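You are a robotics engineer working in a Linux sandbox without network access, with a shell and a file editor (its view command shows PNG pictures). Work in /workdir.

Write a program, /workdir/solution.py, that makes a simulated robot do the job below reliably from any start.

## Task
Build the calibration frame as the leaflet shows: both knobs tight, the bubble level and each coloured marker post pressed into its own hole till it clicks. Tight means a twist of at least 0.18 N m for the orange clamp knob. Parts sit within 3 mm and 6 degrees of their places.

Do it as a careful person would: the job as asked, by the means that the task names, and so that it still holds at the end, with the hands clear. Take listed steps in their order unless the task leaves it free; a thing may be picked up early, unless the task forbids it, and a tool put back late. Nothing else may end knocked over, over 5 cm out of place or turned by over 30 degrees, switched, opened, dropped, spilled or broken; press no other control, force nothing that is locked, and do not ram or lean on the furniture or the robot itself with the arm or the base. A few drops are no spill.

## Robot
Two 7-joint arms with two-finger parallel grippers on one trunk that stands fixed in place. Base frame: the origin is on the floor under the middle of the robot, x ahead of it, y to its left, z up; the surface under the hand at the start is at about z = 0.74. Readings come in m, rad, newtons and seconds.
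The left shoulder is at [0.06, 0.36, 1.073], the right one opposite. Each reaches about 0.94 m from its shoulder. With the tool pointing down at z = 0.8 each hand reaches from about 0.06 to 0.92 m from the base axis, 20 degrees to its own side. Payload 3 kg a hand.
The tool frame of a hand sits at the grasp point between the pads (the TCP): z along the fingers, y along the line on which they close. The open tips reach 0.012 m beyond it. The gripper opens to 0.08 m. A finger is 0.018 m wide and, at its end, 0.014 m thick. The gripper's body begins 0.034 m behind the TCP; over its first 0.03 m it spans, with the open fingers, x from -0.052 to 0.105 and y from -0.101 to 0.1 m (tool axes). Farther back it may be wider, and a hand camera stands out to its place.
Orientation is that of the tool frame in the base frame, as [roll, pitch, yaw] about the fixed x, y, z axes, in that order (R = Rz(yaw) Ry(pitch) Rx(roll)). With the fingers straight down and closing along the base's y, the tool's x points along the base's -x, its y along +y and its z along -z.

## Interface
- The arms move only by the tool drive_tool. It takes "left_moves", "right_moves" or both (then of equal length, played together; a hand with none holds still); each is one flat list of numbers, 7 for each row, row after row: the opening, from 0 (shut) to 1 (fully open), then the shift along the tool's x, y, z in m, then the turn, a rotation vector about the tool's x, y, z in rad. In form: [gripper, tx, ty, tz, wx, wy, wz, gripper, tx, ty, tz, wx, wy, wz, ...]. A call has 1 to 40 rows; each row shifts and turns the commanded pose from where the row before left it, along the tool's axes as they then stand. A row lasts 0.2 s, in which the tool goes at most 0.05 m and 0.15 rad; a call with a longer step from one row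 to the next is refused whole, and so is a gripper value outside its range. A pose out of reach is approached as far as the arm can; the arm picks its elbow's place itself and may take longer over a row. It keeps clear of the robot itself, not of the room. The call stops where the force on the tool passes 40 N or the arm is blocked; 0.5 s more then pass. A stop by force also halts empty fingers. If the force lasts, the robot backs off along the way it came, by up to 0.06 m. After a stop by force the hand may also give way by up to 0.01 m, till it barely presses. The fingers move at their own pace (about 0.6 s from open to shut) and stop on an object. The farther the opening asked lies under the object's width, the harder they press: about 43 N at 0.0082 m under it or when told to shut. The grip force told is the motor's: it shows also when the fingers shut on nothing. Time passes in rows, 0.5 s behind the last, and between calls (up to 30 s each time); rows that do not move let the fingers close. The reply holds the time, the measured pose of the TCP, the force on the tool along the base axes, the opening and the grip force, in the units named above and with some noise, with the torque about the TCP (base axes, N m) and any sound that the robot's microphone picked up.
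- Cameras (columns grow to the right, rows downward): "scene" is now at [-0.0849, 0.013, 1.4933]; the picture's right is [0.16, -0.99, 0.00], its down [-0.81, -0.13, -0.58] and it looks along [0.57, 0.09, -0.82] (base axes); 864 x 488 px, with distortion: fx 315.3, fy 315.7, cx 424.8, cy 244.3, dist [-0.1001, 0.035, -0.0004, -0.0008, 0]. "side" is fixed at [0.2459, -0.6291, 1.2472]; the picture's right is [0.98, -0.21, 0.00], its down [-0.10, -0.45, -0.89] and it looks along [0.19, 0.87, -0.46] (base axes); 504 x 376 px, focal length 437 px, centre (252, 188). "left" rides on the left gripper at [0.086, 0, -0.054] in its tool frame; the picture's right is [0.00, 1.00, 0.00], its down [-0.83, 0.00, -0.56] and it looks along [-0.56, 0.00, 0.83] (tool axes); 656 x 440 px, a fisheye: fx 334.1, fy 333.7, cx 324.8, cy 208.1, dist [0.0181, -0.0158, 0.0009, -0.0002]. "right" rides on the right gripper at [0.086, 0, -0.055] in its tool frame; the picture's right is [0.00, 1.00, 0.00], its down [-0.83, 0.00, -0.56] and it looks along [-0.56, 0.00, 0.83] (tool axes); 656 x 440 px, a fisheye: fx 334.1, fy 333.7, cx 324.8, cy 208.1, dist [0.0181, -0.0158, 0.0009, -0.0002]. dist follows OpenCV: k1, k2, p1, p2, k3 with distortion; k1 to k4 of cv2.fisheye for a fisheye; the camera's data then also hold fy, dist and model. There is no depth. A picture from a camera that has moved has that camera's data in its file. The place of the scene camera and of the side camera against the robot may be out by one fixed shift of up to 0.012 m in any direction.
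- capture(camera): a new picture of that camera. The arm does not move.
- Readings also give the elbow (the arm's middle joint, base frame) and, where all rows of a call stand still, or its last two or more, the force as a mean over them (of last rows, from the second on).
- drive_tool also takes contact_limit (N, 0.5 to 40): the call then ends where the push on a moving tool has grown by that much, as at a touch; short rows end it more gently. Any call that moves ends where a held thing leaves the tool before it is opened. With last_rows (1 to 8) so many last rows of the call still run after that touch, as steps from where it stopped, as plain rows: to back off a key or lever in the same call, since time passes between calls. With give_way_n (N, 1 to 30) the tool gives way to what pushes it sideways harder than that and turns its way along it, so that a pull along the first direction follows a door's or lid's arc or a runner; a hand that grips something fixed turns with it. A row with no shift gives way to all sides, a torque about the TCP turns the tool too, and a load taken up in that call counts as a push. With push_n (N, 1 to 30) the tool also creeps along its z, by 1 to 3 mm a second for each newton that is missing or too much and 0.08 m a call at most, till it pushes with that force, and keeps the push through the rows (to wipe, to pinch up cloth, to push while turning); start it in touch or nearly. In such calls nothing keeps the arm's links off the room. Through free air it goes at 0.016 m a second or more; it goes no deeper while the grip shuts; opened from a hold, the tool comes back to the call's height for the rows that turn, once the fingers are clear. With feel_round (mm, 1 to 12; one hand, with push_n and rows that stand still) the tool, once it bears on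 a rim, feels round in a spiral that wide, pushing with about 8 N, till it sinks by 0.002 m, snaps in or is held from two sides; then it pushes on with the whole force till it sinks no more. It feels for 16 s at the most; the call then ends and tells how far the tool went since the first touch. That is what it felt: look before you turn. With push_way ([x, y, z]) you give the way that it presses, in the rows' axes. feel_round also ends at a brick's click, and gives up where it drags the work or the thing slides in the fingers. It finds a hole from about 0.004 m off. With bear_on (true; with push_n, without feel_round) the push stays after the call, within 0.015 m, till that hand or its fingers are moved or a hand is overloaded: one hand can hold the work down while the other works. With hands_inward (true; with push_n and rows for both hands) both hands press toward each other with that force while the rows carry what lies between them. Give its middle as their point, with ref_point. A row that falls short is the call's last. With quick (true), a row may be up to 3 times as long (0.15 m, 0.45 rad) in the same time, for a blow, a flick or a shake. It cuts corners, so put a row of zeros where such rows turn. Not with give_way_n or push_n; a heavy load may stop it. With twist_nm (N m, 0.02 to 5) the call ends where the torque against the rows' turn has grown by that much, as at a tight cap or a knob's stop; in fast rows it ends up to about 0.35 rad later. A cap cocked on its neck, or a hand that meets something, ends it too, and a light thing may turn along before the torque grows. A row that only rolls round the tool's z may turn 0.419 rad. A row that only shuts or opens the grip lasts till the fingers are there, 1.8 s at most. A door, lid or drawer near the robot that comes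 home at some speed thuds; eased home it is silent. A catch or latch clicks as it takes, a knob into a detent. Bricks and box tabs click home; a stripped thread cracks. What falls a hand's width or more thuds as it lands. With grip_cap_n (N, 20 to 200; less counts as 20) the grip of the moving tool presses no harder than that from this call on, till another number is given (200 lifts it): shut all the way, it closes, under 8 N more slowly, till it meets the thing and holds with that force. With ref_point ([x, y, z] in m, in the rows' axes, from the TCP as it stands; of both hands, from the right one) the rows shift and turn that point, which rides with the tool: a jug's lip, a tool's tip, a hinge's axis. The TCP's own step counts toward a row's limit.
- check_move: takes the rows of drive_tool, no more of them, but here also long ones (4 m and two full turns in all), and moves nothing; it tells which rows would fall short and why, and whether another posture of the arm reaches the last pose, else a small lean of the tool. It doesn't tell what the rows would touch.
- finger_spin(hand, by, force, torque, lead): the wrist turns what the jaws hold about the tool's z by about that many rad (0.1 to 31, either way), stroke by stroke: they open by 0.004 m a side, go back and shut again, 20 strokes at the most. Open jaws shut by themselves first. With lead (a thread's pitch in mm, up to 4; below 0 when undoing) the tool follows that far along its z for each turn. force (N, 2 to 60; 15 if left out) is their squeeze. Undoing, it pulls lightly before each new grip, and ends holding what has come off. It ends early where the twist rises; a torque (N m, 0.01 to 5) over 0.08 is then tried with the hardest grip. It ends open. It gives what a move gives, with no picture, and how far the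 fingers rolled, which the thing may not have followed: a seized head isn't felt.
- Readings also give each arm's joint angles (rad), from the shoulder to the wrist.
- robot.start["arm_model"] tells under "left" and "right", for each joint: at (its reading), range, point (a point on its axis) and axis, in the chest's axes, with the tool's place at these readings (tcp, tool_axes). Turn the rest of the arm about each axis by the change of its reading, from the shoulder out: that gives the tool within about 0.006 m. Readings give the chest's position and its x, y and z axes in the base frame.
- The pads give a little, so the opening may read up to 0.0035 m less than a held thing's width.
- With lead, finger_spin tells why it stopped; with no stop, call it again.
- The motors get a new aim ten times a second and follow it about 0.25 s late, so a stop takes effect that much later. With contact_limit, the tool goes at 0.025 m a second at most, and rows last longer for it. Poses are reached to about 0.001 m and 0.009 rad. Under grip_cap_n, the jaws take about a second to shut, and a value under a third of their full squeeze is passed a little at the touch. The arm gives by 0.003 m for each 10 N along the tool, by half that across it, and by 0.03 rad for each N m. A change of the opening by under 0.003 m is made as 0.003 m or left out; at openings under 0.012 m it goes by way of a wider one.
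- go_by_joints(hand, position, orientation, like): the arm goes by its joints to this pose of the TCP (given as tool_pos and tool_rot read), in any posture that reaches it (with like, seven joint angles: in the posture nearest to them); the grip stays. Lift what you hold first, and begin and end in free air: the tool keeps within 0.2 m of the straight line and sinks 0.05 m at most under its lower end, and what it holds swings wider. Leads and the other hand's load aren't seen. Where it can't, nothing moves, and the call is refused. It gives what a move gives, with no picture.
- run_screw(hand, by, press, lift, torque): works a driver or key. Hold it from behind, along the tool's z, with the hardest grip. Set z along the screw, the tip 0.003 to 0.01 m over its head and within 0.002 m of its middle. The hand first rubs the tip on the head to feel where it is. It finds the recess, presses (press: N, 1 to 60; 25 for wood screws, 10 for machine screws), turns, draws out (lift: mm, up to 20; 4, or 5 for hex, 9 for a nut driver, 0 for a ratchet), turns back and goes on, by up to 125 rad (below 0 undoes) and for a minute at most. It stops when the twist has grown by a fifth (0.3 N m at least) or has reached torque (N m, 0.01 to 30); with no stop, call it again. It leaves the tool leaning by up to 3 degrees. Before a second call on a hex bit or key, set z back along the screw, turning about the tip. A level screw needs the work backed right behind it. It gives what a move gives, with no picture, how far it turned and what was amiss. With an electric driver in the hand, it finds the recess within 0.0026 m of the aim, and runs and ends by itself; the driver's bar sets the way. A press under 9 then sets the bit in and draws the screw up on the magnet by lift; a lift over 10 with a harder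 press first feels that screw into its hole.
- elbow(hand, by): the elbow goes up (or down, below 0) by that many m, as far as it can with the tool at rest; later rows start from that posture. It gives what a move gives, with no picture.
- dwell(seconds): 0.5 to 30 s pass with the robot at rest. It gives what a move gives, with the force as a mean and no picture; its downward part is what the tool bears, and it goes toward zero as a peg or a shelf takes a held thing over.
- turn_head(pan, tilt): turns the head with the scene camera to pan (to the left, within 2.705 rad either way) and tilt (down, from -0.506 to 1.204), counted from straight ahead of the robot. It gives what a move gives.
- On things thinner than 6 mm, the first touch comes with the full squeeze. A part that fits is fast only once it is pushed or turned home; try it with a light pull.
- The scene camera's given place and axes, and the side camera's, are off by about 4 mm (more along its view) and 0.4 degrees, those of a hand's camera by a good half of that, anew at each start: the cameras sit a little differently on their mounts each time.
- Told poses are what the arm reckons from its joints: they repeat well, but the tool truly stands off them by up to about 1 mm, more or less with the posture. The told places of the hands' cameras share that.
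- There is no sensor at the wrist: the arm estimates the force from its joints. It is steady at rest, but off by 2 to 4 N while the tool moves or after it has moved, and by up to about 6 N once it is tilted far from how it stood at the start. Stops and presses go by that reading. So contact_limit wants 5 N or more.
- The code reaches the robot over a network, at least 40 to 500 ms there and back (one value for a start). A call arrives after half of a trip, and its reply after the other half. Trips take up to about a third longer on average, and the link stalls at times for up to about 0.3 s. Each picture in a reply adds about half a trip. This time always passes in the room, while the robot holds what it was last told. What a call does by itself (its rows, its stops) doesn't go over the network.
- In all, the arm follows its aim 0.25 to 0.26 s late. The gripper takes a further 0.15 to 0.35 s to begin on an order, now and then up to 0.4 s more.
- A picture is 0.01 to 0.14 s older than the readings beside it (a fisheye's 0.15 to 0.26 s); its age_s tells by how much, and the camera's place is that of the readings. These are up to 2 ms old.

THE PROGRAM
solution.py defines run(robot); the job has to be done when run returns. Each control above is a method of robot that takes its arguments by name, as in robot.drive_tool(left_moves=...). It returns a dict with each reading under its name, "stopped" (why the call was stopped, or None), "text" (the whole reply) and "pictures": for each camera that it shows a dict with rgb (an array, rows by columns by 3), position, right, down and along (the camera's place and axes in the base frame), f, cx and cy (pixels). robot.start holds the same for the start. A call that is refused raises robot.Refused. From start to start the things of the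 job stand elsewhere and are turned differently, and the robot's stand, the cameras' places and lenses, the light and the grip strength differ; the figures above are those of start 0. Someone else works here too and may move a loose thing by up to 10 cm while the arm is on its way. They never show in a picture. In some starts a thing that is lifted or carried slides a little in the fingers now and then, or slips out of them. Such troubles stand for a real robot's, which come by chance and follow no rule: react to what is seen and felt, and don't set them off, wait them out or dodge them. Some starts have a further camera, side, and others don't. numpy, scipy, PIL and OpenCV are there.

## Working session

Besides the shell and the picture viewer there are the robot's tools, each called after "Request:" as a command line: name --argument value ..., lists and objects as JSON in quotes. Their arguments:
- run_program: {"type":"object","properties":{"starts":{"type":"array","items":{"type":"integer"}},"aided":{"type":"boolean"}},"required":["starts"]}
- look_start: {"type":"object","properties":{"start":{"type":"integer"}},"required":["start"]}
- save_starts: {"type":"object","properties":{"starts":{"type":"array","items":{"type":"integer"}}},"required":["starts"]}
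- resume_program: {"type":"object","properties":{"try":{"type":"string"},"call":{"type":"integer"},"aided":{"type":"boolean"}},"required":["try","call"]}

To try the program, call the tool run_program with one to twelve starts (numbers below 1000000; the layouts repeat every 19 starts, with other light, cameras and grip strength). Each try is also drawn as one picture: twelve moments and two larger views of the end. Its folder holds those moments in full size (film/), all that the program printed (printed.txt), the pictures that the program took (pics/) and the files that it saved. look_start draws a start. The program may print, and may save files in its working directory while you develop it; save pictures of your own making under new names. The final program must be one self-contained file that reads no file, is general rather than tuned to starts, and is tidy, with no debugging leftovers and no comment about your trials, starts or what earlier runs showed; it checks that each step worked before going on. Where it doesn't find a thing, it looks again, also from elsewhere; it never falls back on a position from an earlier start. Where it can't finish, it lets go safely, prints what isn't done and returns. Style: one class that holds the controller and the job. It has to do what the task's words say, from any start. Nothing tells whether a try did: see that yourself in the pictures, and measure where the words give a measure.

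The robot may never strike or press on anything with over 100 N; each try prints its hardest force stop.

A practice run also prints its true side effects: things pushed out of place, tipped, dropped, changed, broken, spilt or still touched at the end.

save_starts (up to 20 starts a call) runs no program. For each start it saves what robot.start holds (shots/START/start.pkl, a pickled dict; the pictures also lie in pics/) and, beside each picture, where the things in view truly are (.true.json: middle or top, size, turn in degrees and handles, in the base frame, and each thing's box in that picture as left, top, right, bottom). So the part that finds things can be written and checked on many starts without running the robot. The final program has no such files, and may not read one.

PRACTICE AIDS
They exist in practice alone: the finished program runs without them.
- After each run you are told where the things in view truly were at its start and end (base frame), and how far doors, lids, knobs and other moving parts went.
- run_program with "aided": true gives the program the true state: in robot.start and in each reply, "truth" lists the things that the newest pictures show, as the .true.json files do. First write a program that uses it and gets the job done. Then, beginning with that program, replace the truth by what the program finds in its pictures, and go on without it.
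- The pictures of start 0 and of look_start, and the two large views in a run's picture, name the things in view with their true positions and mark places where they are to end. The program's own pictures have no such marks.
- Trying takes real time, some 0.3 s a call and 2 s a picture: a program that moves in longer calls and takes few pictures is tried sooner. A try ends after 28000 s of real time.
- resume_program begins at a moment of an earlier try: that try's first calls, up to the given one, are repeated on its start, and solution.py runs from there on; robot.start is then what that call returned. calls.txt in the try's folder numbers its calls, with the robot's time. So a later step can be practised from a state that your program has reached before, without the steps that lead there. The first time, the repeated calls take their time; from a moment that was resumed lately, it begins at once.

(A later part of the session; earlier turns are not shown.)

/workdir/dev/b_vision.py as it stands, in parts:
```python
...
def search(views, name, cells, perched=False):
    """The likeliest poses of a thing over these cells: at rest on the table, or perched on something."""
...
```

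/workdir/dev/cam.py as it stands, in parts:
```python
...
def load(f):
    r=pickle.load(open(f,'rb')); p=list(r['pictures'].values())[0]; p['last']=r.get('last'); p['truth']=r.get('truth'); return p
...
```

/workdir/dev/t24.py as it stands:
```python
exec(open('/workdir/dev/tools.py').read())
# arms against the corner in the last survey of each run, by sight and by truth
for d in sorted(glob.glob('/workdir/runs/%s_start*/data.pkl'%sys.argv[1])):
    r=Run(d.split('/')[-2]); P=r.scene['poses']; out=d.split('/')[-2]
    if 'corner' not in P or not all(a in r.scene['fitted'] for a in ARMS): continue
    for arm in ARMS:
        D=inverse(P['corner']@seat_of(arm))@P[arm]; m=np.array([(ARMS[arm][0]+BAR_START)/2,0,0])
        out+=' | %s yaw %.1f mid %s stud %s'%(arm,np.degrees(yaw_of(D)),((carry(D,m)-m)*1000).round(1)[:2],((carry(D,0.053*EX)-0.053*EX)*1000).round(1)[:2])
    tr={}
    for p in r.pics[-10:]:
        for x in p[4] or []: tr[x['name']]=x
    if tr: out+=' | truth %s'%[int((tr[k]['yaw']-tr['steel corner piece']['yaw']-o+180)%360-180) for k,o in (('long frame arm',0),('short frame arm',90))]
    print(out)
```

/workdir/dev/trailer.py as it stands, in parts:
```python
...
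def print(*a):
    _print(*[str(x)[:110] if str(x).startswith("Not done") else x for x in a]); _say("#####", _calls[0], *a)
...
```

View /workdir/runs/044_start109/film.png

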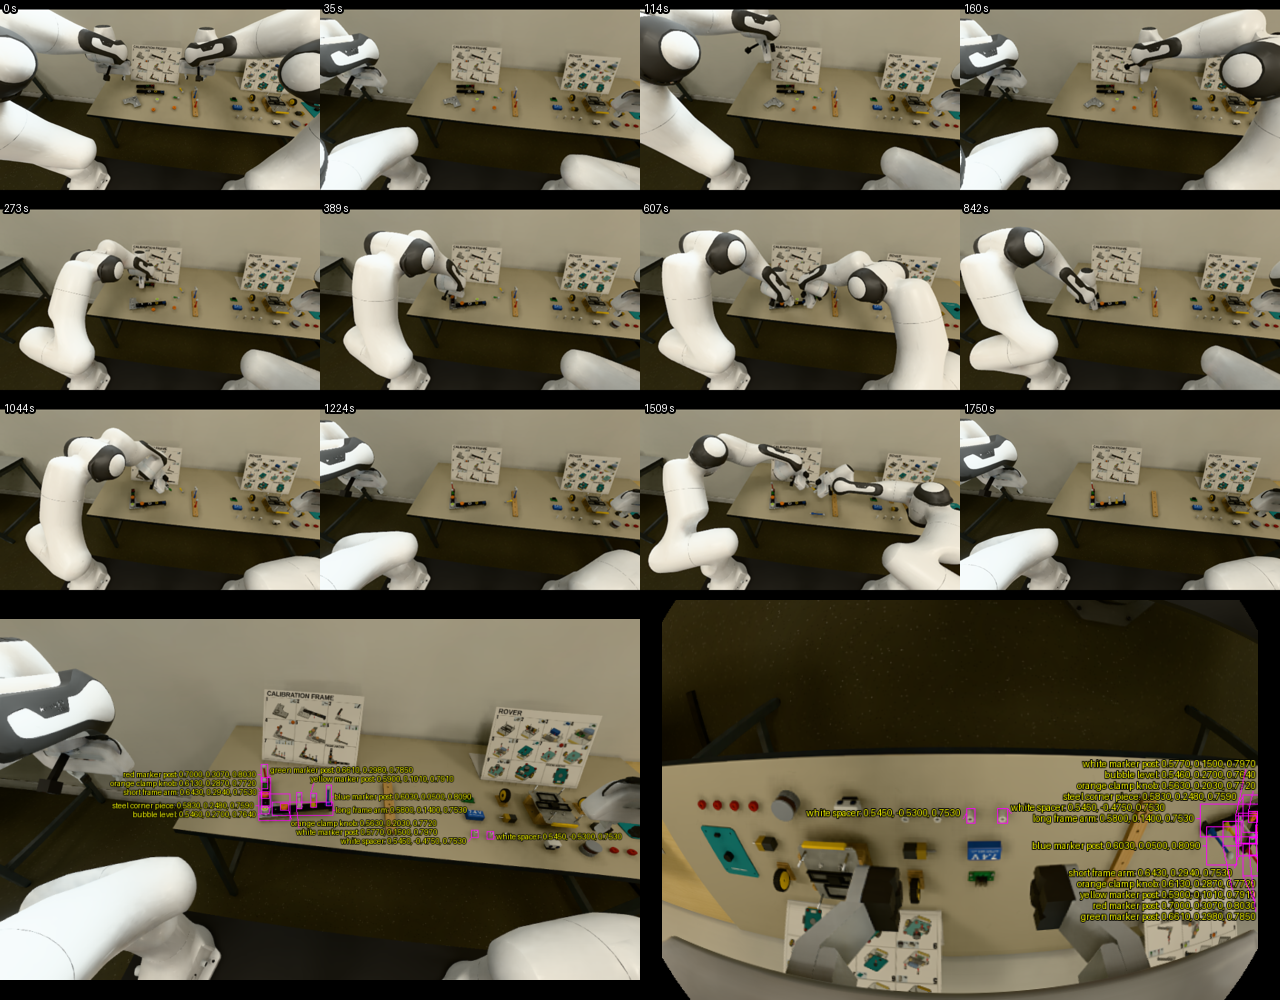

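```bash
cd /workdir; cat dev/t11.py; ls runs/044_start111; cat runs/044_start111/printed.txt | head; python - <<'E'
import pickle,numpy as np
for s,c in ((111,(107,112)),(112,(214,226)),(114,(274,286))):
    S=pickle.load(open('/workdir/runs/044_start%d/states.pkl'%s,'rb'))
    print('==',s)
    for n,name,k,r in S:
        if c[0]<=n<=c[1]:
            h='left' if 'left_moves' in k else 'right'
            m=np.array(k.get(h+'_moves',[0]*7)).reshape(-1,7)
            print(n,name,len(m),np.round(m[0],4).tolist(),{a:b for a,b in k.items() if 'moves' not in a},np.round(np.array(r[h+'_tool_pos'])*1000,1),r[h+'_ft_force'],r[h+'_ft_torque'],r[h+'_opening'],r[h+'_finger_force'],str(r['stopped'])[:50])
E
```

```text
exec(open('/workdir/dev/tools.py').read())
for d in sorted(glob.glob('/workdir/runs/%s_start*/data.pkl'%sys.argv[1])):
    d=d[:-9]
    r=Run(d.split('/')[-1]); st=pickle.load(open(d+'/states.pkl','rb')); hist={}
    g=max(max(x[3]['left_finger_force'],x[3]['right_finger_force']) for x in st)
    for n,p in enumerate(r.pics):
        t=p[4] or []
        c=[x for x in t if 'corner' in x['name']]
        if not c: continue
        C=true_poses(c)['corner']
        for x in t:
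            if 'knob' in x['name'] and x['centre'][2]>0.765:
                loc=carry(inverse(C),x['centre']); k=int(loc[1]>loc[0])
                row=(round(x['centre'][2]*1000-740),int((x['yaw']-c[0]['yaw'])%360))
                h=hist.setdefault(k,[])
                if not h or h[-1][0]!=row[0] or abs(h[-1][1]-row[1])>1: h.append(row)
    print(d[-7:],'g=%.0f'%g,*['k%d %s total %d'%(k+1,h,([a for a in h if a[0]>50][-1][1]-h[-1][1])%360) for k,h in sorted(hist.items())])
calls.txt
data.pkl
film
film.png
log.txt
pics
printed.txt
solution.py
states.pkl
calls 735 pics 76 sim 1409 real 1938 cpu 100 asides 1
== 111
107 drive_tool 1 [0.0, 0.0004, -0.0001, -0.0007, -0.0044, -0.0044, 0.0005] {'contact_limit': 12} [643.7 125.4 793.3] [-1.8, 0.1, -3.8] [-0.05, -0.05, 0.08] 0.0256 37.1 None
108 drive_tool 14 [0.0, -0.0, 0.0, 0.002, 0.0, 0.0, 0.0] {'contact_limit': 6} [643.1 125.2 766.4] [0.8, 0.3, -1.3] [-0.06, 0.22, 0.03] 0.0256 37.0 None
109 drive_tool 1 [0.0, -0.0, 0.0, 0.0011, 0.0, 0.0, 0.0] {'contact_limit': 6} [643.2 125.2 766.4] [-0.2, 1.0, 0.2] [-0.13, 0.11, 0.11] 0.0256 37.6 None
110 drive_tool 1 [0.5, 0.0, 0.0, 0.0, 0.0, 0.0, 0.0] {} [643.2 125.7 766.1] [0.6, -1.1, -0.4] [0.12, 0.13, 0.06] 0.0335 0.1 stopped in row 1 (left hand): the force on the too
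111 drive_tool 4 [0.5, 0.0, -0.0, -0.0125, 0.0, 0.0, 0.0] {} [643.2 125.5 815.8] [1.4, 0.3, -2.1] [-0.03, 0.14, -0.07] 0.0396 0.0 None
112 dwell 1 [0, 0, 0, 0, 0, 0, 0] {'seconds': 0.5} [ 302.  -550.  1100.9] [1.0, 2.5, 1.6] [-0.16, 0.06, -0.14] 0.08 0.0 None
== 112
214 drive_tool 9 [0.4425, 0.0, 0.0001, -0.0001, 0.0001, 0.0005, -0.1156] {} [590.8 -51.9 782.7] [1.7, -1.1, -1.0] [0.18, 0.21, -0.13] 0.0355 0.1 None
215 drive_tool 1 [0.0, 0.0, 0.0, 0.0, 0.0, 0.0, 0.0] {} [590.6 -52.1 782.5] [0.0, -1.7, 1.1] [0.01, 0.0, -0.12] 0.0264 36.0 None
216 drive_tool 8 [0.0, 0.0, 0.0, 0.0, 0.0, 0.0, 0.1309] {'twist_nm': 0.22499999999999998} [590.7 -52.1 782.5] [-1.6, 0.3, -1.6] [0.15, -0.02, -0.15] 0.0264 36.1 stopped in row 2 (right hand): the torque grew by 
217 drive_tool 1 [0.4425, 0.0, 0.0, 0.0, 0.0, 0.0, 0.0] {} [590.7 -52.1 782.5] [-0.7, -0.1, -2.7] [0.19, 0.02, -0.05] 0.0355 0.1 None
218 drive_tool 1 [0.4425, 0.0008, -0.0005, 0.0007, 0.0019, -0.0089, -0.0193] {} [591.7 -52.7 781.8] [0.0, 1.8, -0.8] [0.05, 0.04, -0.1] 0.0355 0.0 None
219 drive_tool 40 [0.0, 0.0, 0.0, 0.0, 0.0, 0.0, 0.0] {'grip_cap_n': 34} [590.  -53.  780.3] [-4.6, -0.7, -0.5] [0.27, -0.12, 0.04] 0.0264 36.2 stopped in row 15 (right hand): the force on the t
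220 drive_tool 1 [0.4425, 0.0, 0.0, 0.0, 0.0, 0.0, 0.0] {'grip_cap_n': 200} [590.9 -53.  780.5] [-0.5, -0.4, -1.7] [0.16, 0.15, -0.04] 0.0355 0.0 None
221 drive_tool 5 [0.4425, -0.0001, -0.0001, -0.0003, -0.0001, 0.0004, -0.1064] {} [591.7 -52.2 781.9] [-1.7, 0.6, -1.6] [0.14, -0.15, 0.07] 0.0355 0.1 None
222 drive_tool 1 [0.0, 0.0, 0.0, 0.0, 0.0, 0.0, 0.0] {} [590.5 -52.9 781.5] [-2.3, 0.5, -2.0] [0.0, 0.16, -0.01] 0.0264 36.2 None
223 drive_tool 8 [0.0, 0.0, 0.0, 0.0, 0.0, 0.0, 0.1309] {'twist_nm': 0.22499999999999998} [590.4 -52.8 781.4] [-1.8, 0.6, -1.5] [0.25, -0.01, -0.37] 0.0264 36.2 stopped in row 2 (right hand): the torque grew by 
224 drive_tool 1 [0.4425, 0.0, 0.0, 0.0, 0.0, 0.0, 0.0] {} [590.5 -52.8 781.5] [-0.1, 0.3, -1.7] [0.16, 0.0, -0.2] 0.0355 0.1 None
225 drive_tool 1 [0.4425, 0.0002, -0.0009, -0.0003, 0.0009, -0.0039, -0.0313] {} [591.6 -52.8 781.3] [-1.6, 1.9, -1.1] [-0.18, -0.13, -0.16] 0.0355 0.1 None
226 drive_tool 1 [0.4425, -0.0001, 0.0002, -0.0005, 0.0029, -0.004, -0.0003] {'contact_limit': 12} [591.7 -53.3 782.5] [-0.1, 0.6, -0.4] [0.11, 0.02, -0.09] 0.0355 0.1 None
== 114
274 drive_tool 1 [0.4425, 0.0002, -0.0, -0.0003, -0.0009, -0.0033, -0.0034] {'contact_limit': 12} [489.7  -4.2 781.9] [1.1, 1.3, 0.6] [-0.03, 0.3, -0.05] 0.0355 0.0 None
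275 drive_tool 1 [0.4425, -0.0005, -0.0003, 0.0002, -0.0031, 0.0057, 0.0056] {'contact_limit': 12} [489.9  -3.1 781.8] [1.2, 0.8, 0.8] [0.11, 0.31, 0.09] 0.0355 0.2 None
276 drive_tool 1 [0.4425, 0.0004, 0.0004, 0.0001, -0.0009, -0.0033, -0.0034] {'contact_limit': 12} [489.8  -4.3 782. ] [1.3, 1.0, 1.1] [-0.04, 0.28, -0.01] 0.0355 0.1 None
277 drive_tool 1 [0.4425, -0.0006, -0.0003, 0.0003, 0.0061, -0.0013, 0.0016] {'contact_limit': 12} [489.7  -3.4 781.4] [1.3, 1.0, 1.2] [-0.08, 0.37, -0.17] 0.0355 0.0 None
278 drive_tool 1 [0.4425, 0.0002, 0.0001, -0.0003, -0.0041, 0.0037, 0.0036] {'contact_limit': 12} [490.   -3.6 781.7] [1.5, 0.6, 1.1] [-0.16, 0.46, -0.1] 0.0355 0.1 None
279 drive_tool 40 [0.0, 0.0, 0.0, 0.0, 0.0, 0.0, 0.0] {'grip_cap_n': 34} [489.3  -3.3 782.1] [-0.4, 1.2, 0.3] [-0.08, 0.21, 0.02] 0.0356 0.1 None
280 drive_tool 6 [0.0, 0.0, 0.0, 0.0, 0.0, 0.0, 0.0] {'grip_cap_n': 34} [488.9  -3.8 780.9] [-3.3, -1.2, 3.4] [-0.09, 0.24, 0.25] 0.0268 32.3 stopped in row 5 (right hand): the force on the to
281 drive_tool 1 [0.4425, 0.0, 0.0, 0.0, 0.0, 0.0, 0.0] {'grip_cap_n': 200} [490.1  -3.3 780.9] [-0.1, 0.2, 0.5] [-0.16, 0.3, -0.07] 0.0358 0.1 None
282 drive_tool 3 [0.4425, 0.0001, 0.0001, -0.0003, 0.0005, 0.0017, -0.109] {} [489.4  -4.  781.5] [1.0, 0.4, 0.1] [0.01, 0.28, -0.12] 0.0358 0.1 None
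283 drive_tool 1 [0.0, 0.0, 0.0, 0.0, 0.0, 0.0, 0.0] {} [489.4  -4.2 781.5] [2.3, 1.8, -0.2] [0.06, 0.2, -0.13] 0.0268 43.3 None
284 drive_tool 8 [0.0, 0.0, 0.0, 0.0, 0.0, 0.0, 0.1309] {'twist_nm': 0.22499999999999998} [489.5  -4.6 781.3] [0.9, 0.8, 0.3] [-0.09, 0.21, -0.44] 0.0265 42.8 stopped in row 2 (right hand): the torque grew by 
285 drive_tool 1 [0.4425, 0.0, 0.0, 0.0, 0.0, 0.0, 0.0] {} [489.4  -3.6 781.4] [0.9, 0.9, -0.1] [-0.13, 0.4, -0.11] 0.0355 0.1 None
286 drive_tool 1 [0.4425, 0.0002, -0.0003, -0.0003, -0.0031, -0.0023, -0.0294] {} [489.5  -4.6 781.6] [0.3, 0.6, 0.1] [0.02, 0.26, -0.11] 0.0355 0.0 None
```

```bash
cd /workdir; cat > dev/t42.py <<'E'
import pickle,glob,sys,re,numpy as np
for f in sorted(glob.glob('/workdir/runs/%s_start*/states.pkl'%sys.argv[1])):
    S=pickle.load(open(f,'rb')); out=[]; prev=None; snaps=0
    for n,name,k,r in S:
        snaps+='snap' in str(r.get('heard'))
        if 'twist_nm' in k:
            h='left' if 'left_moves' in k else 'right'
            m=re.search(r'row (\d+).*grew by ([\d.]+)',str(r['stopped']))
            out.append('%s'%(m.group(1)+':'+m.group(2) if m else '-'))
    print(f.split('/')[-2],'snaps',snaps,' '.join(out))
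E
python dev/t42.py 044; grep -h "Setback\|   ! " runs/044_start110/log.txt | cut -c1-200; grep -n -B12 "Setback" runs/044_start110/log.txt | cut -c1-160
```

```text
044_start108 snaps 6 - - - - - -
044_start109 snaps 6 - - - - - -
044_start110 snaps 6 - - - - - -
044_start111 snaps 6 - - - - - -
044_start112 snaps 6 - - - - - -
044_start113 snaps 6 - - - - - -
044_start114 snaps 6 - - - - - -
044_start115 snaps 6 - - - - - -
   ! 132 ['the left tool went since the first touch: [-0.0014, 0.0008, -0.0041]', 'stopped in row 10 (left hand): it sank and bears again, or is held from two sides']
   ! 327 ['the left tool went since the first touch: [-0.0003, 0.0002, -0.0044]', 'stopped in row 10 (left hand): it sank and bears again, or is held from two sides']
   ! 335 ['heard: snap']
##### 350 Setback: the green post is not where it was.
   ! 466 ['heard: snap']
   ! 508 ['heard: snap']
   ! 581 ['heard: snap']
   ! 643 ['heard: snap']
   ! 693 ['heard: snap']
85-326  lower(left,0.7786) -> 0.0078  z=46.4 F=[-1.8, -0.4, -1.5] o=24.3 g=41.5
86-   ! 327 ['the left tool went since the first touch: [-0.0003, 0.0002, -0.0044]', 'stopped in row 10 (left hand): it sank and bears again, or is held from tw
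87-328  lower(left,0.7786) -> 0.0026  z=41.2 F=[-1.4, -0.3, -0.8] o=24.3 g=42.2
88-   ! 335 ['heard: snap']
89-336  press(left,24) -> None  z=39.8 F=[-1.0, -1.1, 0.4] o=24.3 g=42.0
90-338 744s  confirm(level,left)
91-      fit p31 corner+long a+short  0.77 [0.3, 0.1, 0.2] [0.0, -0.0, 0.3]
92-      fit p31 level 0.46 [-0.6, -0.9, 0.0] [-0.0, -0.0, 0.0]
93-340 745s set_aside(green post)
94-340 745s  take(green post,plan(2.5 right right w0.019))
95-      fit p32 green  0.00 [-4.7, -4.8, -0.0] [-0.0, 0.0, 1.4]
96-      fit p33 green  0.00 [-5.6, 8.5, 0.0] [0.0, -0.0, 3.5]
97:##### 350 Setback: the green post is not where it was.
```

```bash
cd /workdir; python - <<'E'
import pickle
S=pickle.load(open('/workdir/runs/044_start108/states.pkl','rb'))
for n,name,k,r in S:
    if 'twist_nm' in k: print(n,r['stopped'], r['left_ft_torque'],r['right_ft_torque'],r['left_finger_force'],r['right_finger_force'])
E
sed -n 97,112p runs/044_start110/log.txt | cut -c1-170
```

```text
375 stopped in row 2 (left hand): the torque grew by the amount asked; the commanded pose is now the measured one [-0.02, 0.22, -0.14] [0.03, 0.03, 0.13] 23.6 23.9
384 stopped in row 2 (left hand): the torque grew by the amount asked; the commanded pose is now the measured one [0.08, 0.06, -0.04] [0.1, -0.19, -0.08] 23.7 23.4
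392 stopped in row 3 (left hand): the torque grew by the amount asked; the commanded pose is now the measured one [0.19, -0.03, -0.25] [-0.01, -0.25, -0.08] 24.0 24.0
427 stopped in row 2 (left hand): the torque grew by the amount asked; the commanded pose is now the measured one [-0.04, 0.36, -0.02] [0.11, -0.46, -0.25] 24.3 23.8
435 stopped in row 2 (left hand): the torque grew by the amount asked; the commanded pose is now the measured one [0.4, 0.32, -0.21] [0.08, -0.03, 0.14] 23.6 24.1
449 stopped in row 3 (left hand): the torque grew by the amount asked; the commanded pose is now the measured one [0.09, 0.3, -0.12] [0.03, -0.27, -0.1] 23.9 24.2
##### 350 Setback: the green post is not where it was.
350 761s free_hands()
352 763s survey()
389 823s set_aside(green post)
389 823s  take(green post,plan(0.8 right right w0.0146))
      fit p44 green  0.86 [0.1, 0.4, -0.1] [-0.0, 0.0, -0.3]
397    lower(right,0.7535,0.0050,[0.0, -0.0, 1.0]) -> -0.0004  z=13.1 F=[0.4, -0.3, -0.9] o=28.5 g=0.0
399   close_on(right,<[557.6, -293.0, 753.5] y-137 t0>,.) -> None  z=13.1 F=[0.2, -0.6, -0.8] o=13.8 g=41.9
400 858s  put_down(<[420.0, -220.0, 746.8] y0 t87>,plan(0.8 right right w0.0146))
407   lower(right,0.7532) -> -0.0004  z=12.8 F=[-0.1, 0.1, -2.1] o=13.4 g=41.7
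      fit p45 green  0.71 [0.2, 0.8, -0.0] [-0.0, -0.0, -0.7]
411 874s take(green post,plan(0.0 right left w0.0146))
      fit p46 green  0.67 [1.2, -1.9, -0.0] [-0.0, 0.0, 0.3]
420   lower(right,0.7534,0.0050,[0.0, 0.0, 1.0]) -> -0.0001  z=13.3 F=[1.2, -0.3, -0.9] o=28.5 g=0.0
422  close_on(right,<[435.8, -221.0, 753.4] y180 t0>,.) -> None  z=13.2 F=[1.1, -0.3, -0.9] o=13.8 g=42.1
423 892s  hand_over()
```

Request:
run_program --starts '[116,117,118,119,120,121,122,123]'

```text
start 116: the program ran to its end; ended at 1216 s after 659 calls; force stops 0; side effects: none; picture: runs/045_start116/film.png
truly, at the start (base frame, m): steel corner piece middle [0.632, 0.019, 0.758], turned -174.0 degrees; long frame arm middle [0.672, 0.282, 0.753], turned 60.0 degrees; short frame arm middle [0.505, 0.021, 0.753], turned 100.0 degrees; orange clamp knob middle [0.524, 0.234, 0.746], turned 82.0 degrees; orange clamp knob middle [0.786, 0.149, 0.746], turned -162.0 degrees; bubble level middle [0.834, -0.157, 0.75], turned 131.0 degrees; yellow marker post middle [0.583, -0.136, 0.748], turned 20.0 degrees; red marker post middle [0.597, -0.28, 0.791], turned 180.0 degrees; green marker post middle [0.573, -0.38, 0.748], turned -121.0 degrees; blue marker post middle [0.693, -0.28, 0.797], turned -180.0 degrees; white marker post middle [0.741, -0.28, 0.785], turned -180.0 degrees; calibration frame leaflet middle [0.942, 0.106, 0.873], turned -89.0 degrees; white spacer middle [0.545, -0.575, 0.753], turned -90.0 degrees; battery pack middle [0.635, -0.6, 0.751], turned -90.0 degrees; white spacer middle [0.545, -0.63, 0.753], turned -90.0 degrees; motor board middle [0.725, -0.6, 0.749], turned -90.0 degrees
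truly, at the end (base frame, m): steel corner piece middle [0.593, -0.017, 0.759], turned 120.0 degrees; long frame arm middle [0.568, 0.089, 0.753], turned 120.0 degrees; short frame arm middle [0.548, -0.077, 0.753], turned -150.0 degrees; orange clamp knob middle [0.574, -0.062, 0.772], turned 26.0 degrees; orange clamp knob middle [0.6, 0.032, 0.772], turned 114.0 degrees; bubble level middle [0.634, -0.028, 0.764], turned 177.0 degrees; yellow marker post middle [0.548, 0.124, 0.791], turned -73.0 degrees; red marker post middle [0.497, -0.106, 0.803], turned 180.0 degrees; green marker post middle [0.532, -0.086, 0.785], turned -80.0 degrees; blue marker post middle [0.521, 0.17, 0.809], turned -135.0 degrees; white marker post middle [0.573, 0.08, 0.797], turned -135.0 degrees; white spacer middle [0.545, -0.575, 0.753], turned -90.0 degrees; white spacer middle [0.545, -0.63, 0.753], turned -90.0 degrees
calls 659 pics 71 sim 1216 real 1505 cpu 86 asides 1

start 117: the program ran to its end; ended at 1287 s after 758 calls; force stops 0; side effects: none; picture: runs/045_start117/film.png
truly, at the start (base frame, m): steel corner piece middle [0.752, 0.173, 0.758], turned -118.0 degrees; long frame arm middle [0.769, 0.538, 0.753], turned 156.0 degrees; short frame arm middle [0.71, 0.359, 0.753], turned -53.0 degrees; orange clamp knob middle [0.619, 0.198, 0.746], turned 14.0 degrees; orange clamp knob middle [0.659, 0.04, 0.746], turned -3.0 degrees; bubble level middle [0.788, 0.053, 0.75], turned -86.0 degrees; yellow marker post middle [0.753, -0.093, 0.748], turned 166.0 degrees; red marker post middle [0.647, -0.13, 0.791], turned 180.0 degrees; green marker post middle [0.546, 0.237, 0.748], turned 132.0 degrees; blue marker post middle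 [0.743, -0.13, 0.797], turned 180.0 degrees; white marker post middle [0.791, -0.13, 0.785], turned 180.0 degrees; white spacer middle [0.595, -0.425, 0.753], turned -90.0 degrees
truly, at the end (base frame, m): steel corner piece middle [0.662, 0.028, 0.759], turned 89.0 degrees; long frame arm middle [0.694, 0.132, 0.753], turned 90.0 degrees; short frame arm middle [0.593, -0.002, 0.753], turned 179.0 degrees; orange clamp knob middle [0.624, -0.002, 0.772], turned -3.0 degrees; orange clamp knob middle [0.694, 0.066, 0.772], turned -38.0 degrees; bubble level middle [0.692, -0.003, 0.764], turned 27.0 degrees; yellow marker post middle [0.694, 0.172, 0.791], turned -61.0 degrees; red marker post middle [0.535, -0.001, 0.803], turned 150.0 degrees; green marker post middle [0.575, -0.002, 0.785], turned 89.0 degrees; blue marker post middle [0.694, 0.225, 0.809], turned 165.0 degrees; white marker post middle [0.694, 0.122, 0.797], turned 165.0 degrees
Setback: the corner slipped out of the fingers.
calls 758 pics 85 sim 1287 real 1620 cpu 117 asides 3

start 118: the program ran to its end; ended at 1342 s after 710 calls; force stops 0; side effects: none; picture: runs/045_start118/film.png
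truly, at the start (base frame, m): steel corner piece middle [0.598, 0.088, 0.758], turned -95.0 degrees; long frame arm middle [0.708, 0.277, 0.753], turned -176.0 degrees; short frame arm middle [0.638, 0.387, 0.753], turned -149.0 degrees; orange clamp knob middle [0.548, -0.211, 0.746], turned 94.0 degrees; orange clamp knob middle [0.606, -0.097, 0.746], turned -93.0 degrees; bubble level middle [0.757, 0.018, 0.75], turned -179.0 degrees; yellow marker post middle [0.694, -0.099, 0.748], turned -33.0 degrees; red marker post middle [0.597, -0.28, 0.791], turned 180.0 degrees; green marker post middle [0.829, -0.323, 0.748], turned -69.0 degrees; blue marker post middle [0.693, -0.28, 0.797], turned 180.0 degrees; white marker post middle [0.741, -0.28, 0.785], turned 180.0 degrees; white spacer middle [0.545, -0.575, 0.753], turned -90.0 degrees
truly, at the end (base frame, m): steel corner piece middle [0.55, 0.04, 0.759], turned -90.0 degrees; long frame arm middle [0.521, -0.064, 0.753], turned -90.0 degrees; short frame arm middle [0.619, 0.07, 0.753], turned 0.0 degrees; orange clamp knob middle [0.52, 0.002, 0.772], turned 50.0 degrees; orange clamp knob middle [0.589, 0.071, 0.772], turned -85.0 degrees; bubble level middle [0.52, 0.071, 0.764], turned -179.0 degrees; yellow marker post middle [0.521, -0.104, 0.791], turned -93.0 degrees; red marker post middle [0.677, 0.07, 0.803], turned -90.0 degrees; green marker post middle [0.637, 0.07, 0.785], turned 79.0 degrees; blue marker post middle [0.521, -0.157, 0.809], turned -150.0 degrees; white marker post middle [0.521, -0.054, 0.797], turned -164.0 degrees; white spacer middle [0.545, -0.575, 0.753], turned -90.0 degrees; white spacer middle [0.545, -0.63, 0.753], turned -90.0 degrees
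Setback: the corner slipped out of the fingers.
calls 710 pics 78 sim 1342 real 1645 cpu 117 asides 1

start 119: the program ran to its end; ended at 1402 s after 691 calls; force stops 0; side effects: none; picture: runs/045_start119/film.png
truly, at the start (base frame, m): steel corner piece middle [0.657, 0.186, 0.758], turned -172.0 degrees; long frame arm middle [0.505, 0.391, 0.753], turned 174.0 degrees; short frame arm middle [0.615, 0.306, 0.753], turned 163.0 degrees; orange clamp knob middle [0.573, -0.12, 0.746], turned -9.0 degrees; orange clamp knob middle [0.463, 0.039, 0.746], turned -74.0 degrees; bubble level middle [0.394, 0.069, 0.75], turned 7.0 degrees; yellow marker post middle [0.45, -0.055, 0.748], turned 42.0 degrees; red marker post middle [0.497, -0.18, 0.791], turned 180.0 degrees; green marker post middle [0.54, 0.063, 0.748], turned -31.0 degrees; blue marker post middle [0.593, -0.18, 0.797], turned 180.0 degrees; white marker post middle [0.641, -0.18, 0.785], turned 180.0 degrees
truly, at the end (base frame, m): steel corner piece middle [0.573, 0.188, 0.759], turned -61.0 degrees; long frame arm middle [0.597, 0.082, 0.753], turned -61.0 degrees; short frame arm middle [0.618, 0.248, 0.753], turned 29.0 degrees; orange clamp knob middle [0.592, 0.234, 0.772], turned -49.0 degrees; orange clamp knob middle [0.565, 0.14, 0.772], turned -124.0 degrees; bubble level middle [0.532, 0.2, 0.764], turned 37.0 degrees; yellow marker post middle [0.617, 0.047, 0.791], turned 72.0 degrees; red marker post middle [0.669, 0.276, 0.803], turned 113.0 degrees; green marker post middle [0.634, 0.257, 0.785], turned -67.0 degrees; blue marker post middle [0.643, 0.001, 0.809], turned -151.0 degrees; white marker post middle [0.593, 0.091, 0.797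], turned -151.0 degrees; white spacer middle [0.445, -0.53, 0.753], turned -90.0 degrees; white spacer middle [0.445, -0.475, 0.753], turned -90.0 degrees; battery pack middle [0.535, -0.5, 0.751], turned -90.0 degrees; gear motor middle [0.535, -0.623, 0.752], turned 90.0 degrees
calls 691 pics 72 sim 1402 real 1651 cpu 96 asides 1

start 120: the program ran to its end; ended at 1485 s after 864 calls; force stops 0; side effects: none; picture: runs/045_start120/film.png
truly, at the start (base frame, m): steel corner piece middle [0.639, 0.14, 0.758], turned -51.0 degrees; long frame arm middle [0.776, 0.39, 0.753], turned 52.0 degrees; short frame arm middle [0.804, 0.184, 0.753], turned 123.0 degrees; orange clamp knob middle [0.699, -0.051, 0.746], turned -180.0 degrees; orange clamp knob middle [0.815, -0.099, 0.746], turned 84.0 degrees; bubble level middle [0.678, 0.014, 0.75], turned 127.0 degrees; yellow marker post middle [0.71, -0.171, 0.748], turned 155.0 degrees; red marker post middle [0.647, -0.23, 0.791], turned 180.0 degrees; green marker post middle [0.838, 0.053, 0.748], turned 93.0 degrees; blue marker post middle [0.743, -0.23, 0.797], turned 180.0 degrees; white marker post middle [0.791, -0.23, 0.785], turned 180.0 degrees; white spacer middle [0.595, -0.525, 0.753], turned -90.0 degrees; battery pack middle [0.685, -0.55, 0.751], turned -90.0 degrees; white spacer middle [0.595, -0.58, 0.753], turned -90.0 degrees; motor board middle [0.775, -0.55, 0.749], turned -90.0 degrees
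truly, at the end (base frame, m): steel corner piece middle [0.601, 0.159, 0.759], turned -74.0 degrees; long frame arm middle [0.6, 0.05, 0.753], turned -74.0 degrees; short frame arm middle [0.659, 0.207, 0.753], turned 15.0 degrees; orange clamp knob middle [0.582, 0.114, 0.772], turned 147.0 degrees; orange clamp knob middle [0.63, 0.199, 0.772], turned 82.0 degrees; bubble level middle [0.563, 0.18, 0.764], turned 111.0 degrees; yellow marker post middle [0.61, 0.011, 0.791], turned -72.0 degrees; red marker post middle [0.715, 0.222, 0.803], turned 88.0 degrees; green marker post middle [0.677, 0.212, 0.785], turned -49.0 degrees; blue marker post middle [0.625, -0.04, 0.809], turned -150.0 degrees; white marker post middle [0.597, 0.059, 0.797], turned -165.0 degrees
Setback: the red post does not show on its seat.
calls 864 pics 95 sim 1485 real 1772 cpu 154 asides 2

start 121: the program ran to its end; ended at 1244 s after 629 calls; force stops 0; side effects: none; picture: runs/045_start121/film.png
truly, at the start (base frame, m): steel corner piece middle [0.605, 0.124, 0.758], turned 84.0 degrees; long frame arm middle [0.574, 0.416, 0.753], turned -150.0 degrees; short frame arm middle [0.628, 0.257, 0.753], turned 4.0 degrees; orange clamp knob middle [0.5, 0.16, 0.746], turned 52.0 degrees; orange clamp knob middle [0.647, -0.046, 0.746], turned 85.0 degrees; bubble level middle [0.437, -0.258, 0.75], turned -63.0 degrees; yellow marker post middle [0.488, 0.077, 0.748], turned -16.0 degrees; red marker post middle [0.547, -0.18, 0.791], turned 180.0 degrees; green marker post middle [0.556, -0.018, 0.748], turned 32.0 degrees; blue marker post middle [0.643, -0.18, 0.797], turned -180.0 degrees; white marker post middle [0.691, -0.18, 0.785],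 turned -180.0 degrees; white spacer middle [0.495, -0.475, 0.753], turned -90.0 degrees; battery pack middle [0.585, -0.5, 0.751], turned -90.0 degrees; calibration frame leaflet middle [0.892, 0.189, 0.873], turned -80.0 degrees; motor board middle [0.675, -0.5, 0.749], turned -90.0 degrees; white spacer middle [0.495, -0.53, 0.753], turned -90.0 degrees
truly, at the end (base frame, m): steel corner piece middle [0.619, 0.078, 0.759], turned -137.0 degrees; long frame arm middle [0.524, 0.027, 0.753], turned -135.0 degrees; short frame arm middle [0.689, 0.049, 0.753], turned -46.0 degrees; orange clamp knob middle [0.668, 0.071, 0.772], turned 35.0 degrees; orange clamp knob middle [0.57, 0.074, 0.772], turned 26.0 degrees; bubble level middle [0.621, 0.121, 0.764], turned -33.0 degrees; yellow marker post middle [0.495, -0.002, 0.791], turned -92.0 degrees; red marker post middle [0.73, 0.007, 0.803], turned -137.0 degrees; green marker post middle [0.702, 0.036, 0.785], turned -89.0 degrees; blue marker post middle [0.458, -0.039, 0.809], turned -135.0 degrees; white marker post middle [0.531, 0.033, 0.797], turned -150.0 degrees; white spacer middle [0.495, -0.53, 0.753], turned -90.0 degrees; white spacer middle [0.495, -0.475, 0.753], turned -90.0 degrees
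calls 629 pics 66 sim 1243 real 1569 cpu 81 asides 0

start 122: the program ran to its end; ended at 1201 s after 672 calls; force stops 0; side effects: none; picture: runs/045_start122/film.png
truly, at the start (base frame, m): steel corner piece middle [0.594, 0.12, 0.758], turned 74.0 degrees; long frame arm middle [0.68, 0.448, 0.753], turned 105.0 degrees; short frame arm middle [0.495, 0.305, 0.753], turned 32.0 degrees; orange clamp knob middle [0.532, -0.047, 0.746], turned -165.0 degrees; orange clamp knob middle [0.47, 0.154, 0.746], turned 30.0 degrees; bubble level middle [0.679, -0.018, 0.75], turned -30.0 degrees; yellow marker post middle [0.479, 0.081, 0.748], turned 124.0 degrees; red marker post middle [0.547, -0.18, 0.791], turned 180.0 degrees; green marker post middle [0.633, -0.081, 0.748], turned 174.0 degrees; blue marker post middle [0.643, -0.18, 0.797], turned 180.0 degrees; white marker post middle [0.691, -0.18, 0.785], turned 180.0 degrees; calibration frame leaflet middle [0.846, 0.145, 0.873], turned -88.0 degrees; motor board middle [0.675, -0.5, 0.749], turned -90.0 degrees; battery pack middle [0.585, -0.5, 0.751], turned -90.0 degrees; white spacer middle [0.495, -0.475, 0.753], turned -90.0 degrees
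truly, at the end (base frame, m): steel corner piece middle [0.569, 0.208, 0.759], turned -77.0 degrees; long frame arm middle [0.566, 0.1, 0.753], turned -75.0 degrees; short frame arm middle [0.629, 0.255, 0.753], turned 14.0 degrees; orange clamp knob middle [0.548, 0.164, 0.772], turned -173.0 degrees; orange clamp knob middle [0.6, 0.247, 0.772], turned 39.0 degrees; bubble level middle [0.533, 0.231, 0.764], turned -48.0 degrees; yellow marker post middle [0.576, 0.061, 0.791], turned 91.0 degrees; red marker post middle [0.686, 0.269, 0.803], turned 165.0 degrees; green marker post middle [0.647, 0.259, 0.785], turned -67.0 degrees; blue marker post middle [0.589, 0.01, 0.809], turned -151.0 degrees; white marker post middle [0.563, 0.11, 0.797], turned -165.0 degrees; white spacer middle [0.495, -0.53, 0.753], turned -90.0 degrees; white spacer middle [0.495, -0.475, 0.753], turned -90.0 degrees
calls 672 pics 71 sim 1201 real 1536 cpu 89 asides 1

start 123: the program ran to its end; ended at 1741 s after 866 calls; force stops 0; side effects: none; picture: runs/045_start123/film.png
truly, at the start (base frame, m): steel corner piece middle [0.703, 0.021, 0.758], turned -94.0 degrees; long frame arm middle [0.799, 0.194, 0.753], turned -148.0 degrees; short frame arm middle [0.672, 0.383, 0.753], turned 116.0 degrees; orange clamp knob middle [0.537, 0.007, 0.746], turned -105.0 degrees; orange clamp knob middle [0.826, -0.04, 0.746], turned 118.0 degrees; bubble level middle [0.804, -0.222, 0.75], turned -65.0 degrees; yellow marker post middle [0.812, -0.111, 0.748], turned 41.0 degrees; red marker post middle [0.647, -0.28, 0.791], turned 180.0 degrees; green marker post middle [0.668, -0.342, 0.748], turned 96.0 degrees; blue marker post middle [0.743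, -0.28, 0.797], turned -180.0 degrees; white marker post middle [0.791, -0.28, 0.785], turned -180.0 degrees; white spacer middle [0.595, -0.575, 0.753], turned -90.0 degrees; battery pack middle [0.685, -0.6, 0.751], turned -90.0 degrees; white spacer middle [0.595, -0.63, 0.753], turned -90.0 degrees; motor board middle [0.775, -0.6, 0.749], turned -90.0 degrees; calibration frame leaflet middle [0.982, -0.14, 0.873], turned -91.0 degrees
truly, at the end (base frame, m): steel corner piece middle [0.636, 0.011, 0.759], turned 119.0 degrees; long frame arm middle [0.615, 0.118, 0.753], turned 118.0 degrees; short frame arm middle [0.59, -0.047, 0.753], turned -152.0 degrees; orange clamp knob middle [0.644, 0.06, 0.772], turned -150.0 degrees; orange clamp knob middle [0.617, -0.034, 0.772], turned 138.0 degrees; bubble level middle [0.678, -0.001, 0.764], turned -64.0 degrees; yellow marker post middle [0.596, 0.154, 0.791], turned -59.0 degrees; red marker post middle [0.538, -0.074, 0.803], turned 175.0 degrees; green marker post middle [0.574, -0.056, 0.785], turned -80.0 degrees; blue marker post middle [0.571, 0.201, 0.809], turned -144.0 degrees; white marker post middle [0.619, 0.109, 0.797], turned -138.0 degrees
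Setback: the right jaws did not shut on the part as planned.
calls 866 pics 94 sim 1741 real 1959 cpu 134 asides 4
```

```bash
cd /workdir; sed -i 's/m=re.search.*/m=re.search(r"row (\\d+).*torque grew",str(r["stopped"]))/; s/out.append(.*/out.append(m.group(1) if m else "-")/' dev/t42.py; python dev/t42.py 045; python dev/t24.py 045 | cut -c1-200; grep -n -B14 -A3 "Setback" runs/045_start120/log.txt | cut -c1-160;  grep -n -B10 -A6 "Setback" runs/045_start123/log.txt | cut -c1-160
```

```text
045_start116 snaps 6 2 2 2 2 2 2
045_start117 snaps 6 2 3 3 2 2 2
045_start118 snaps 6 2 2 2 2 5 2
045_start119 snaps 6 2 2 2 2 2 2
045_start120 snaps 6 2 2 2 5 2 2
045_start121 snaps 6 2 2 2 2 2 2
045_start122 snaps 6 2 2 3 2 2 3
045_start123 snaps 6 2 2 2 3 3 4
045_start116 | long arm yaw -0.1 mid [-0.6 -0.2] stud [-0.6 -0. ] | short arm yaw -0.2 mid [-0.1  0.3] stud [-0.1  0.5]
045_start117 | long arm yaw 0.7 mid [ 0.1 -0.4] stud [ 0.1 -1.4] | short arm yaw 0.3 mid [-1.5  0.4] stud [-1.5  0.2]
045_start118 | long arm yaw 0.7 mid [-0.   1.1] stud [-0.   0.1] | short arm yaw 0.2 mid [-0.9  0.1] stud [-0.9 -0.1]
045_start119 | long arm yaw 0.2 mid [ 0.1 -0.1] stud [ 0.1 -0.4] | short arm yaw -0.0 mid [-1.  0.] stud [-1.   0.1]
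045_start120 | long arm yaw -0.2 mid [ 0.  -0.1] stud [0.  0.2] | short arm yaw -0.6 mid [ 0.  -0.2] stud [0.  0.3]
045_start121 | long arm yaw 1.1 mid [0.7 2.3] stud [0.8 0.6] | short arm yaw 0.6 mid [-0.7  0.7] stud [-0.7  0.3]
045_start122 | long arm yaw 1.4 mid [-0.   2.1] stud [0. 0.] | short arm yaw 1.3 mid [-1.1  1.2] stud [-1.1  0.2]
045_start123 | long arm yaw -1.0 mid [-0.9 -2.5] stud [-0.9 -1. ] | short arm yaw -1.4 mid [-1.6 -0.7] stud [-1.6  0.4]
143-      pin p46 red post 0.78 [0.4, -0.1, -0.8] at [27.3, 1.2, 60.4] tilt 0.3 []
144-      fit p46 short  0.68 [-0.0, 0.0, -0.0] [0.0, 0.0, -0.1]
145-498  lower(left,0.8223) -> 0.0099  z=92.2 F=[0.5, 1.5, -0.9] o=7.0 g=42.8
146-      pin p47 red post 0.75 [0.4, 0.2, -0.7] at [27.4, 1.4, 60.2] tilt 0.2 []
147-      fit p47 short  0.68 [0.1, 0.1, -0.0] [0.0, 0.0, -0.3]
148-509  lower(left,0.8222) -> 0.0099  z=92.1 F=[0.1, 0.4, 0.1] o=7.0 g=42.8
149-      pin p48 red post 0.84 [0.4, -0.1, -0.7] at [27.5, 1.2, 60.1] tilt 0.1 []
150-      fit p48 short  0.68 [0.2, 0.1, -0.0] [0.0, 0.0, 0.1]
151-520  lower(left,0.8221) -> 0.0014  z=83.5 F=[-0.4, 1.6, 8.0] o=7.0 g=43.6
152-   ! 524 ['heard: snap']
153-525  press(left,24) -> None  z=82.2 F=[-0.7, 1.2, 7.7] o=7.0 g=42.9
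154-527 1026s  confirm(red post,left)
155-      fit p49 short  0.71 [0.3, -2.6, -0.0] [-0.0, 0.0, 2.0]
156-      fit p49 red po 0.12 [-0.5, -0.5, 0.0] [0.0, 0.0, -0.3]
157:##### 529 Setback: the red post does not show on its seat.
158-529 1027s free_hands()
159-531 1030s survey()
160-568 1096s take(yellow post,plan(1.1 right left w0.0146))
95-340   close_on(right,<[740.8, -280.7, 823.7] y-135 t0>,.) -> None  z=83.4 F=[1.0, 1.0, 0.2] o=7.4 g=23.9
96-341 836s   hand_over()
97-      held p32 blue post 0.64 [-2.2, 0.7, 0.2] [0.4, -1.3, 0.0]
98-352    measure_load(.,.) -> 0.0048 
99-365 880s  put_down(<[760.0, 140.0, 747.1] y-90 t89>,plan(2.9 right left w0.008))
100-372   lower(left,0.7532) -> 0.0016  z=14.8 F=[-1.5, 1.0, 6.4] o=13.9 g=24.5
101-      fit p34 blue p 0.86 [-0.5, -2.2, -0.0] [0.0, 0.0, 0.0]
102-376 898s take(level,plan(3.6 right right w0.026))
103-      fit p35 level 0.87 [0.6, 0.4, 0.0] [0.0, -0.0, 0.0]
104-387   lower(right,0.7655,0.0050,[-0.0001, 0.0001, 1.0]) -> -0.0002  z=25.3 F=[1.7, 0.9, 0.9] o=40.0 g=0.1
105:##### 389 Setback: the right jaws did not shut on the part as planned.
106-389 925s free_hands()
107-392 929s survey()
108-429 1000s take(level,plan(1.5 right right w0.026))
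109-      fit p46 level 0.87 [-0.8, -1.5, 0.0] [0.0, -0.0, 0.0]
110-437   lower(right,0.7659,0.0050,[-0.0, 0.0, 1.0]) -> -0.0006  z=25.3 F=[1.2, 0.9, 1.0] o=40.0 g=0.0
111-439  close_on(right,<[737.6, -154.5, 765.9] y-120 t0>,.) -> None  z=25.4 F=[2.2, 0.3, 0.7] o=24.5 g=23.3
```

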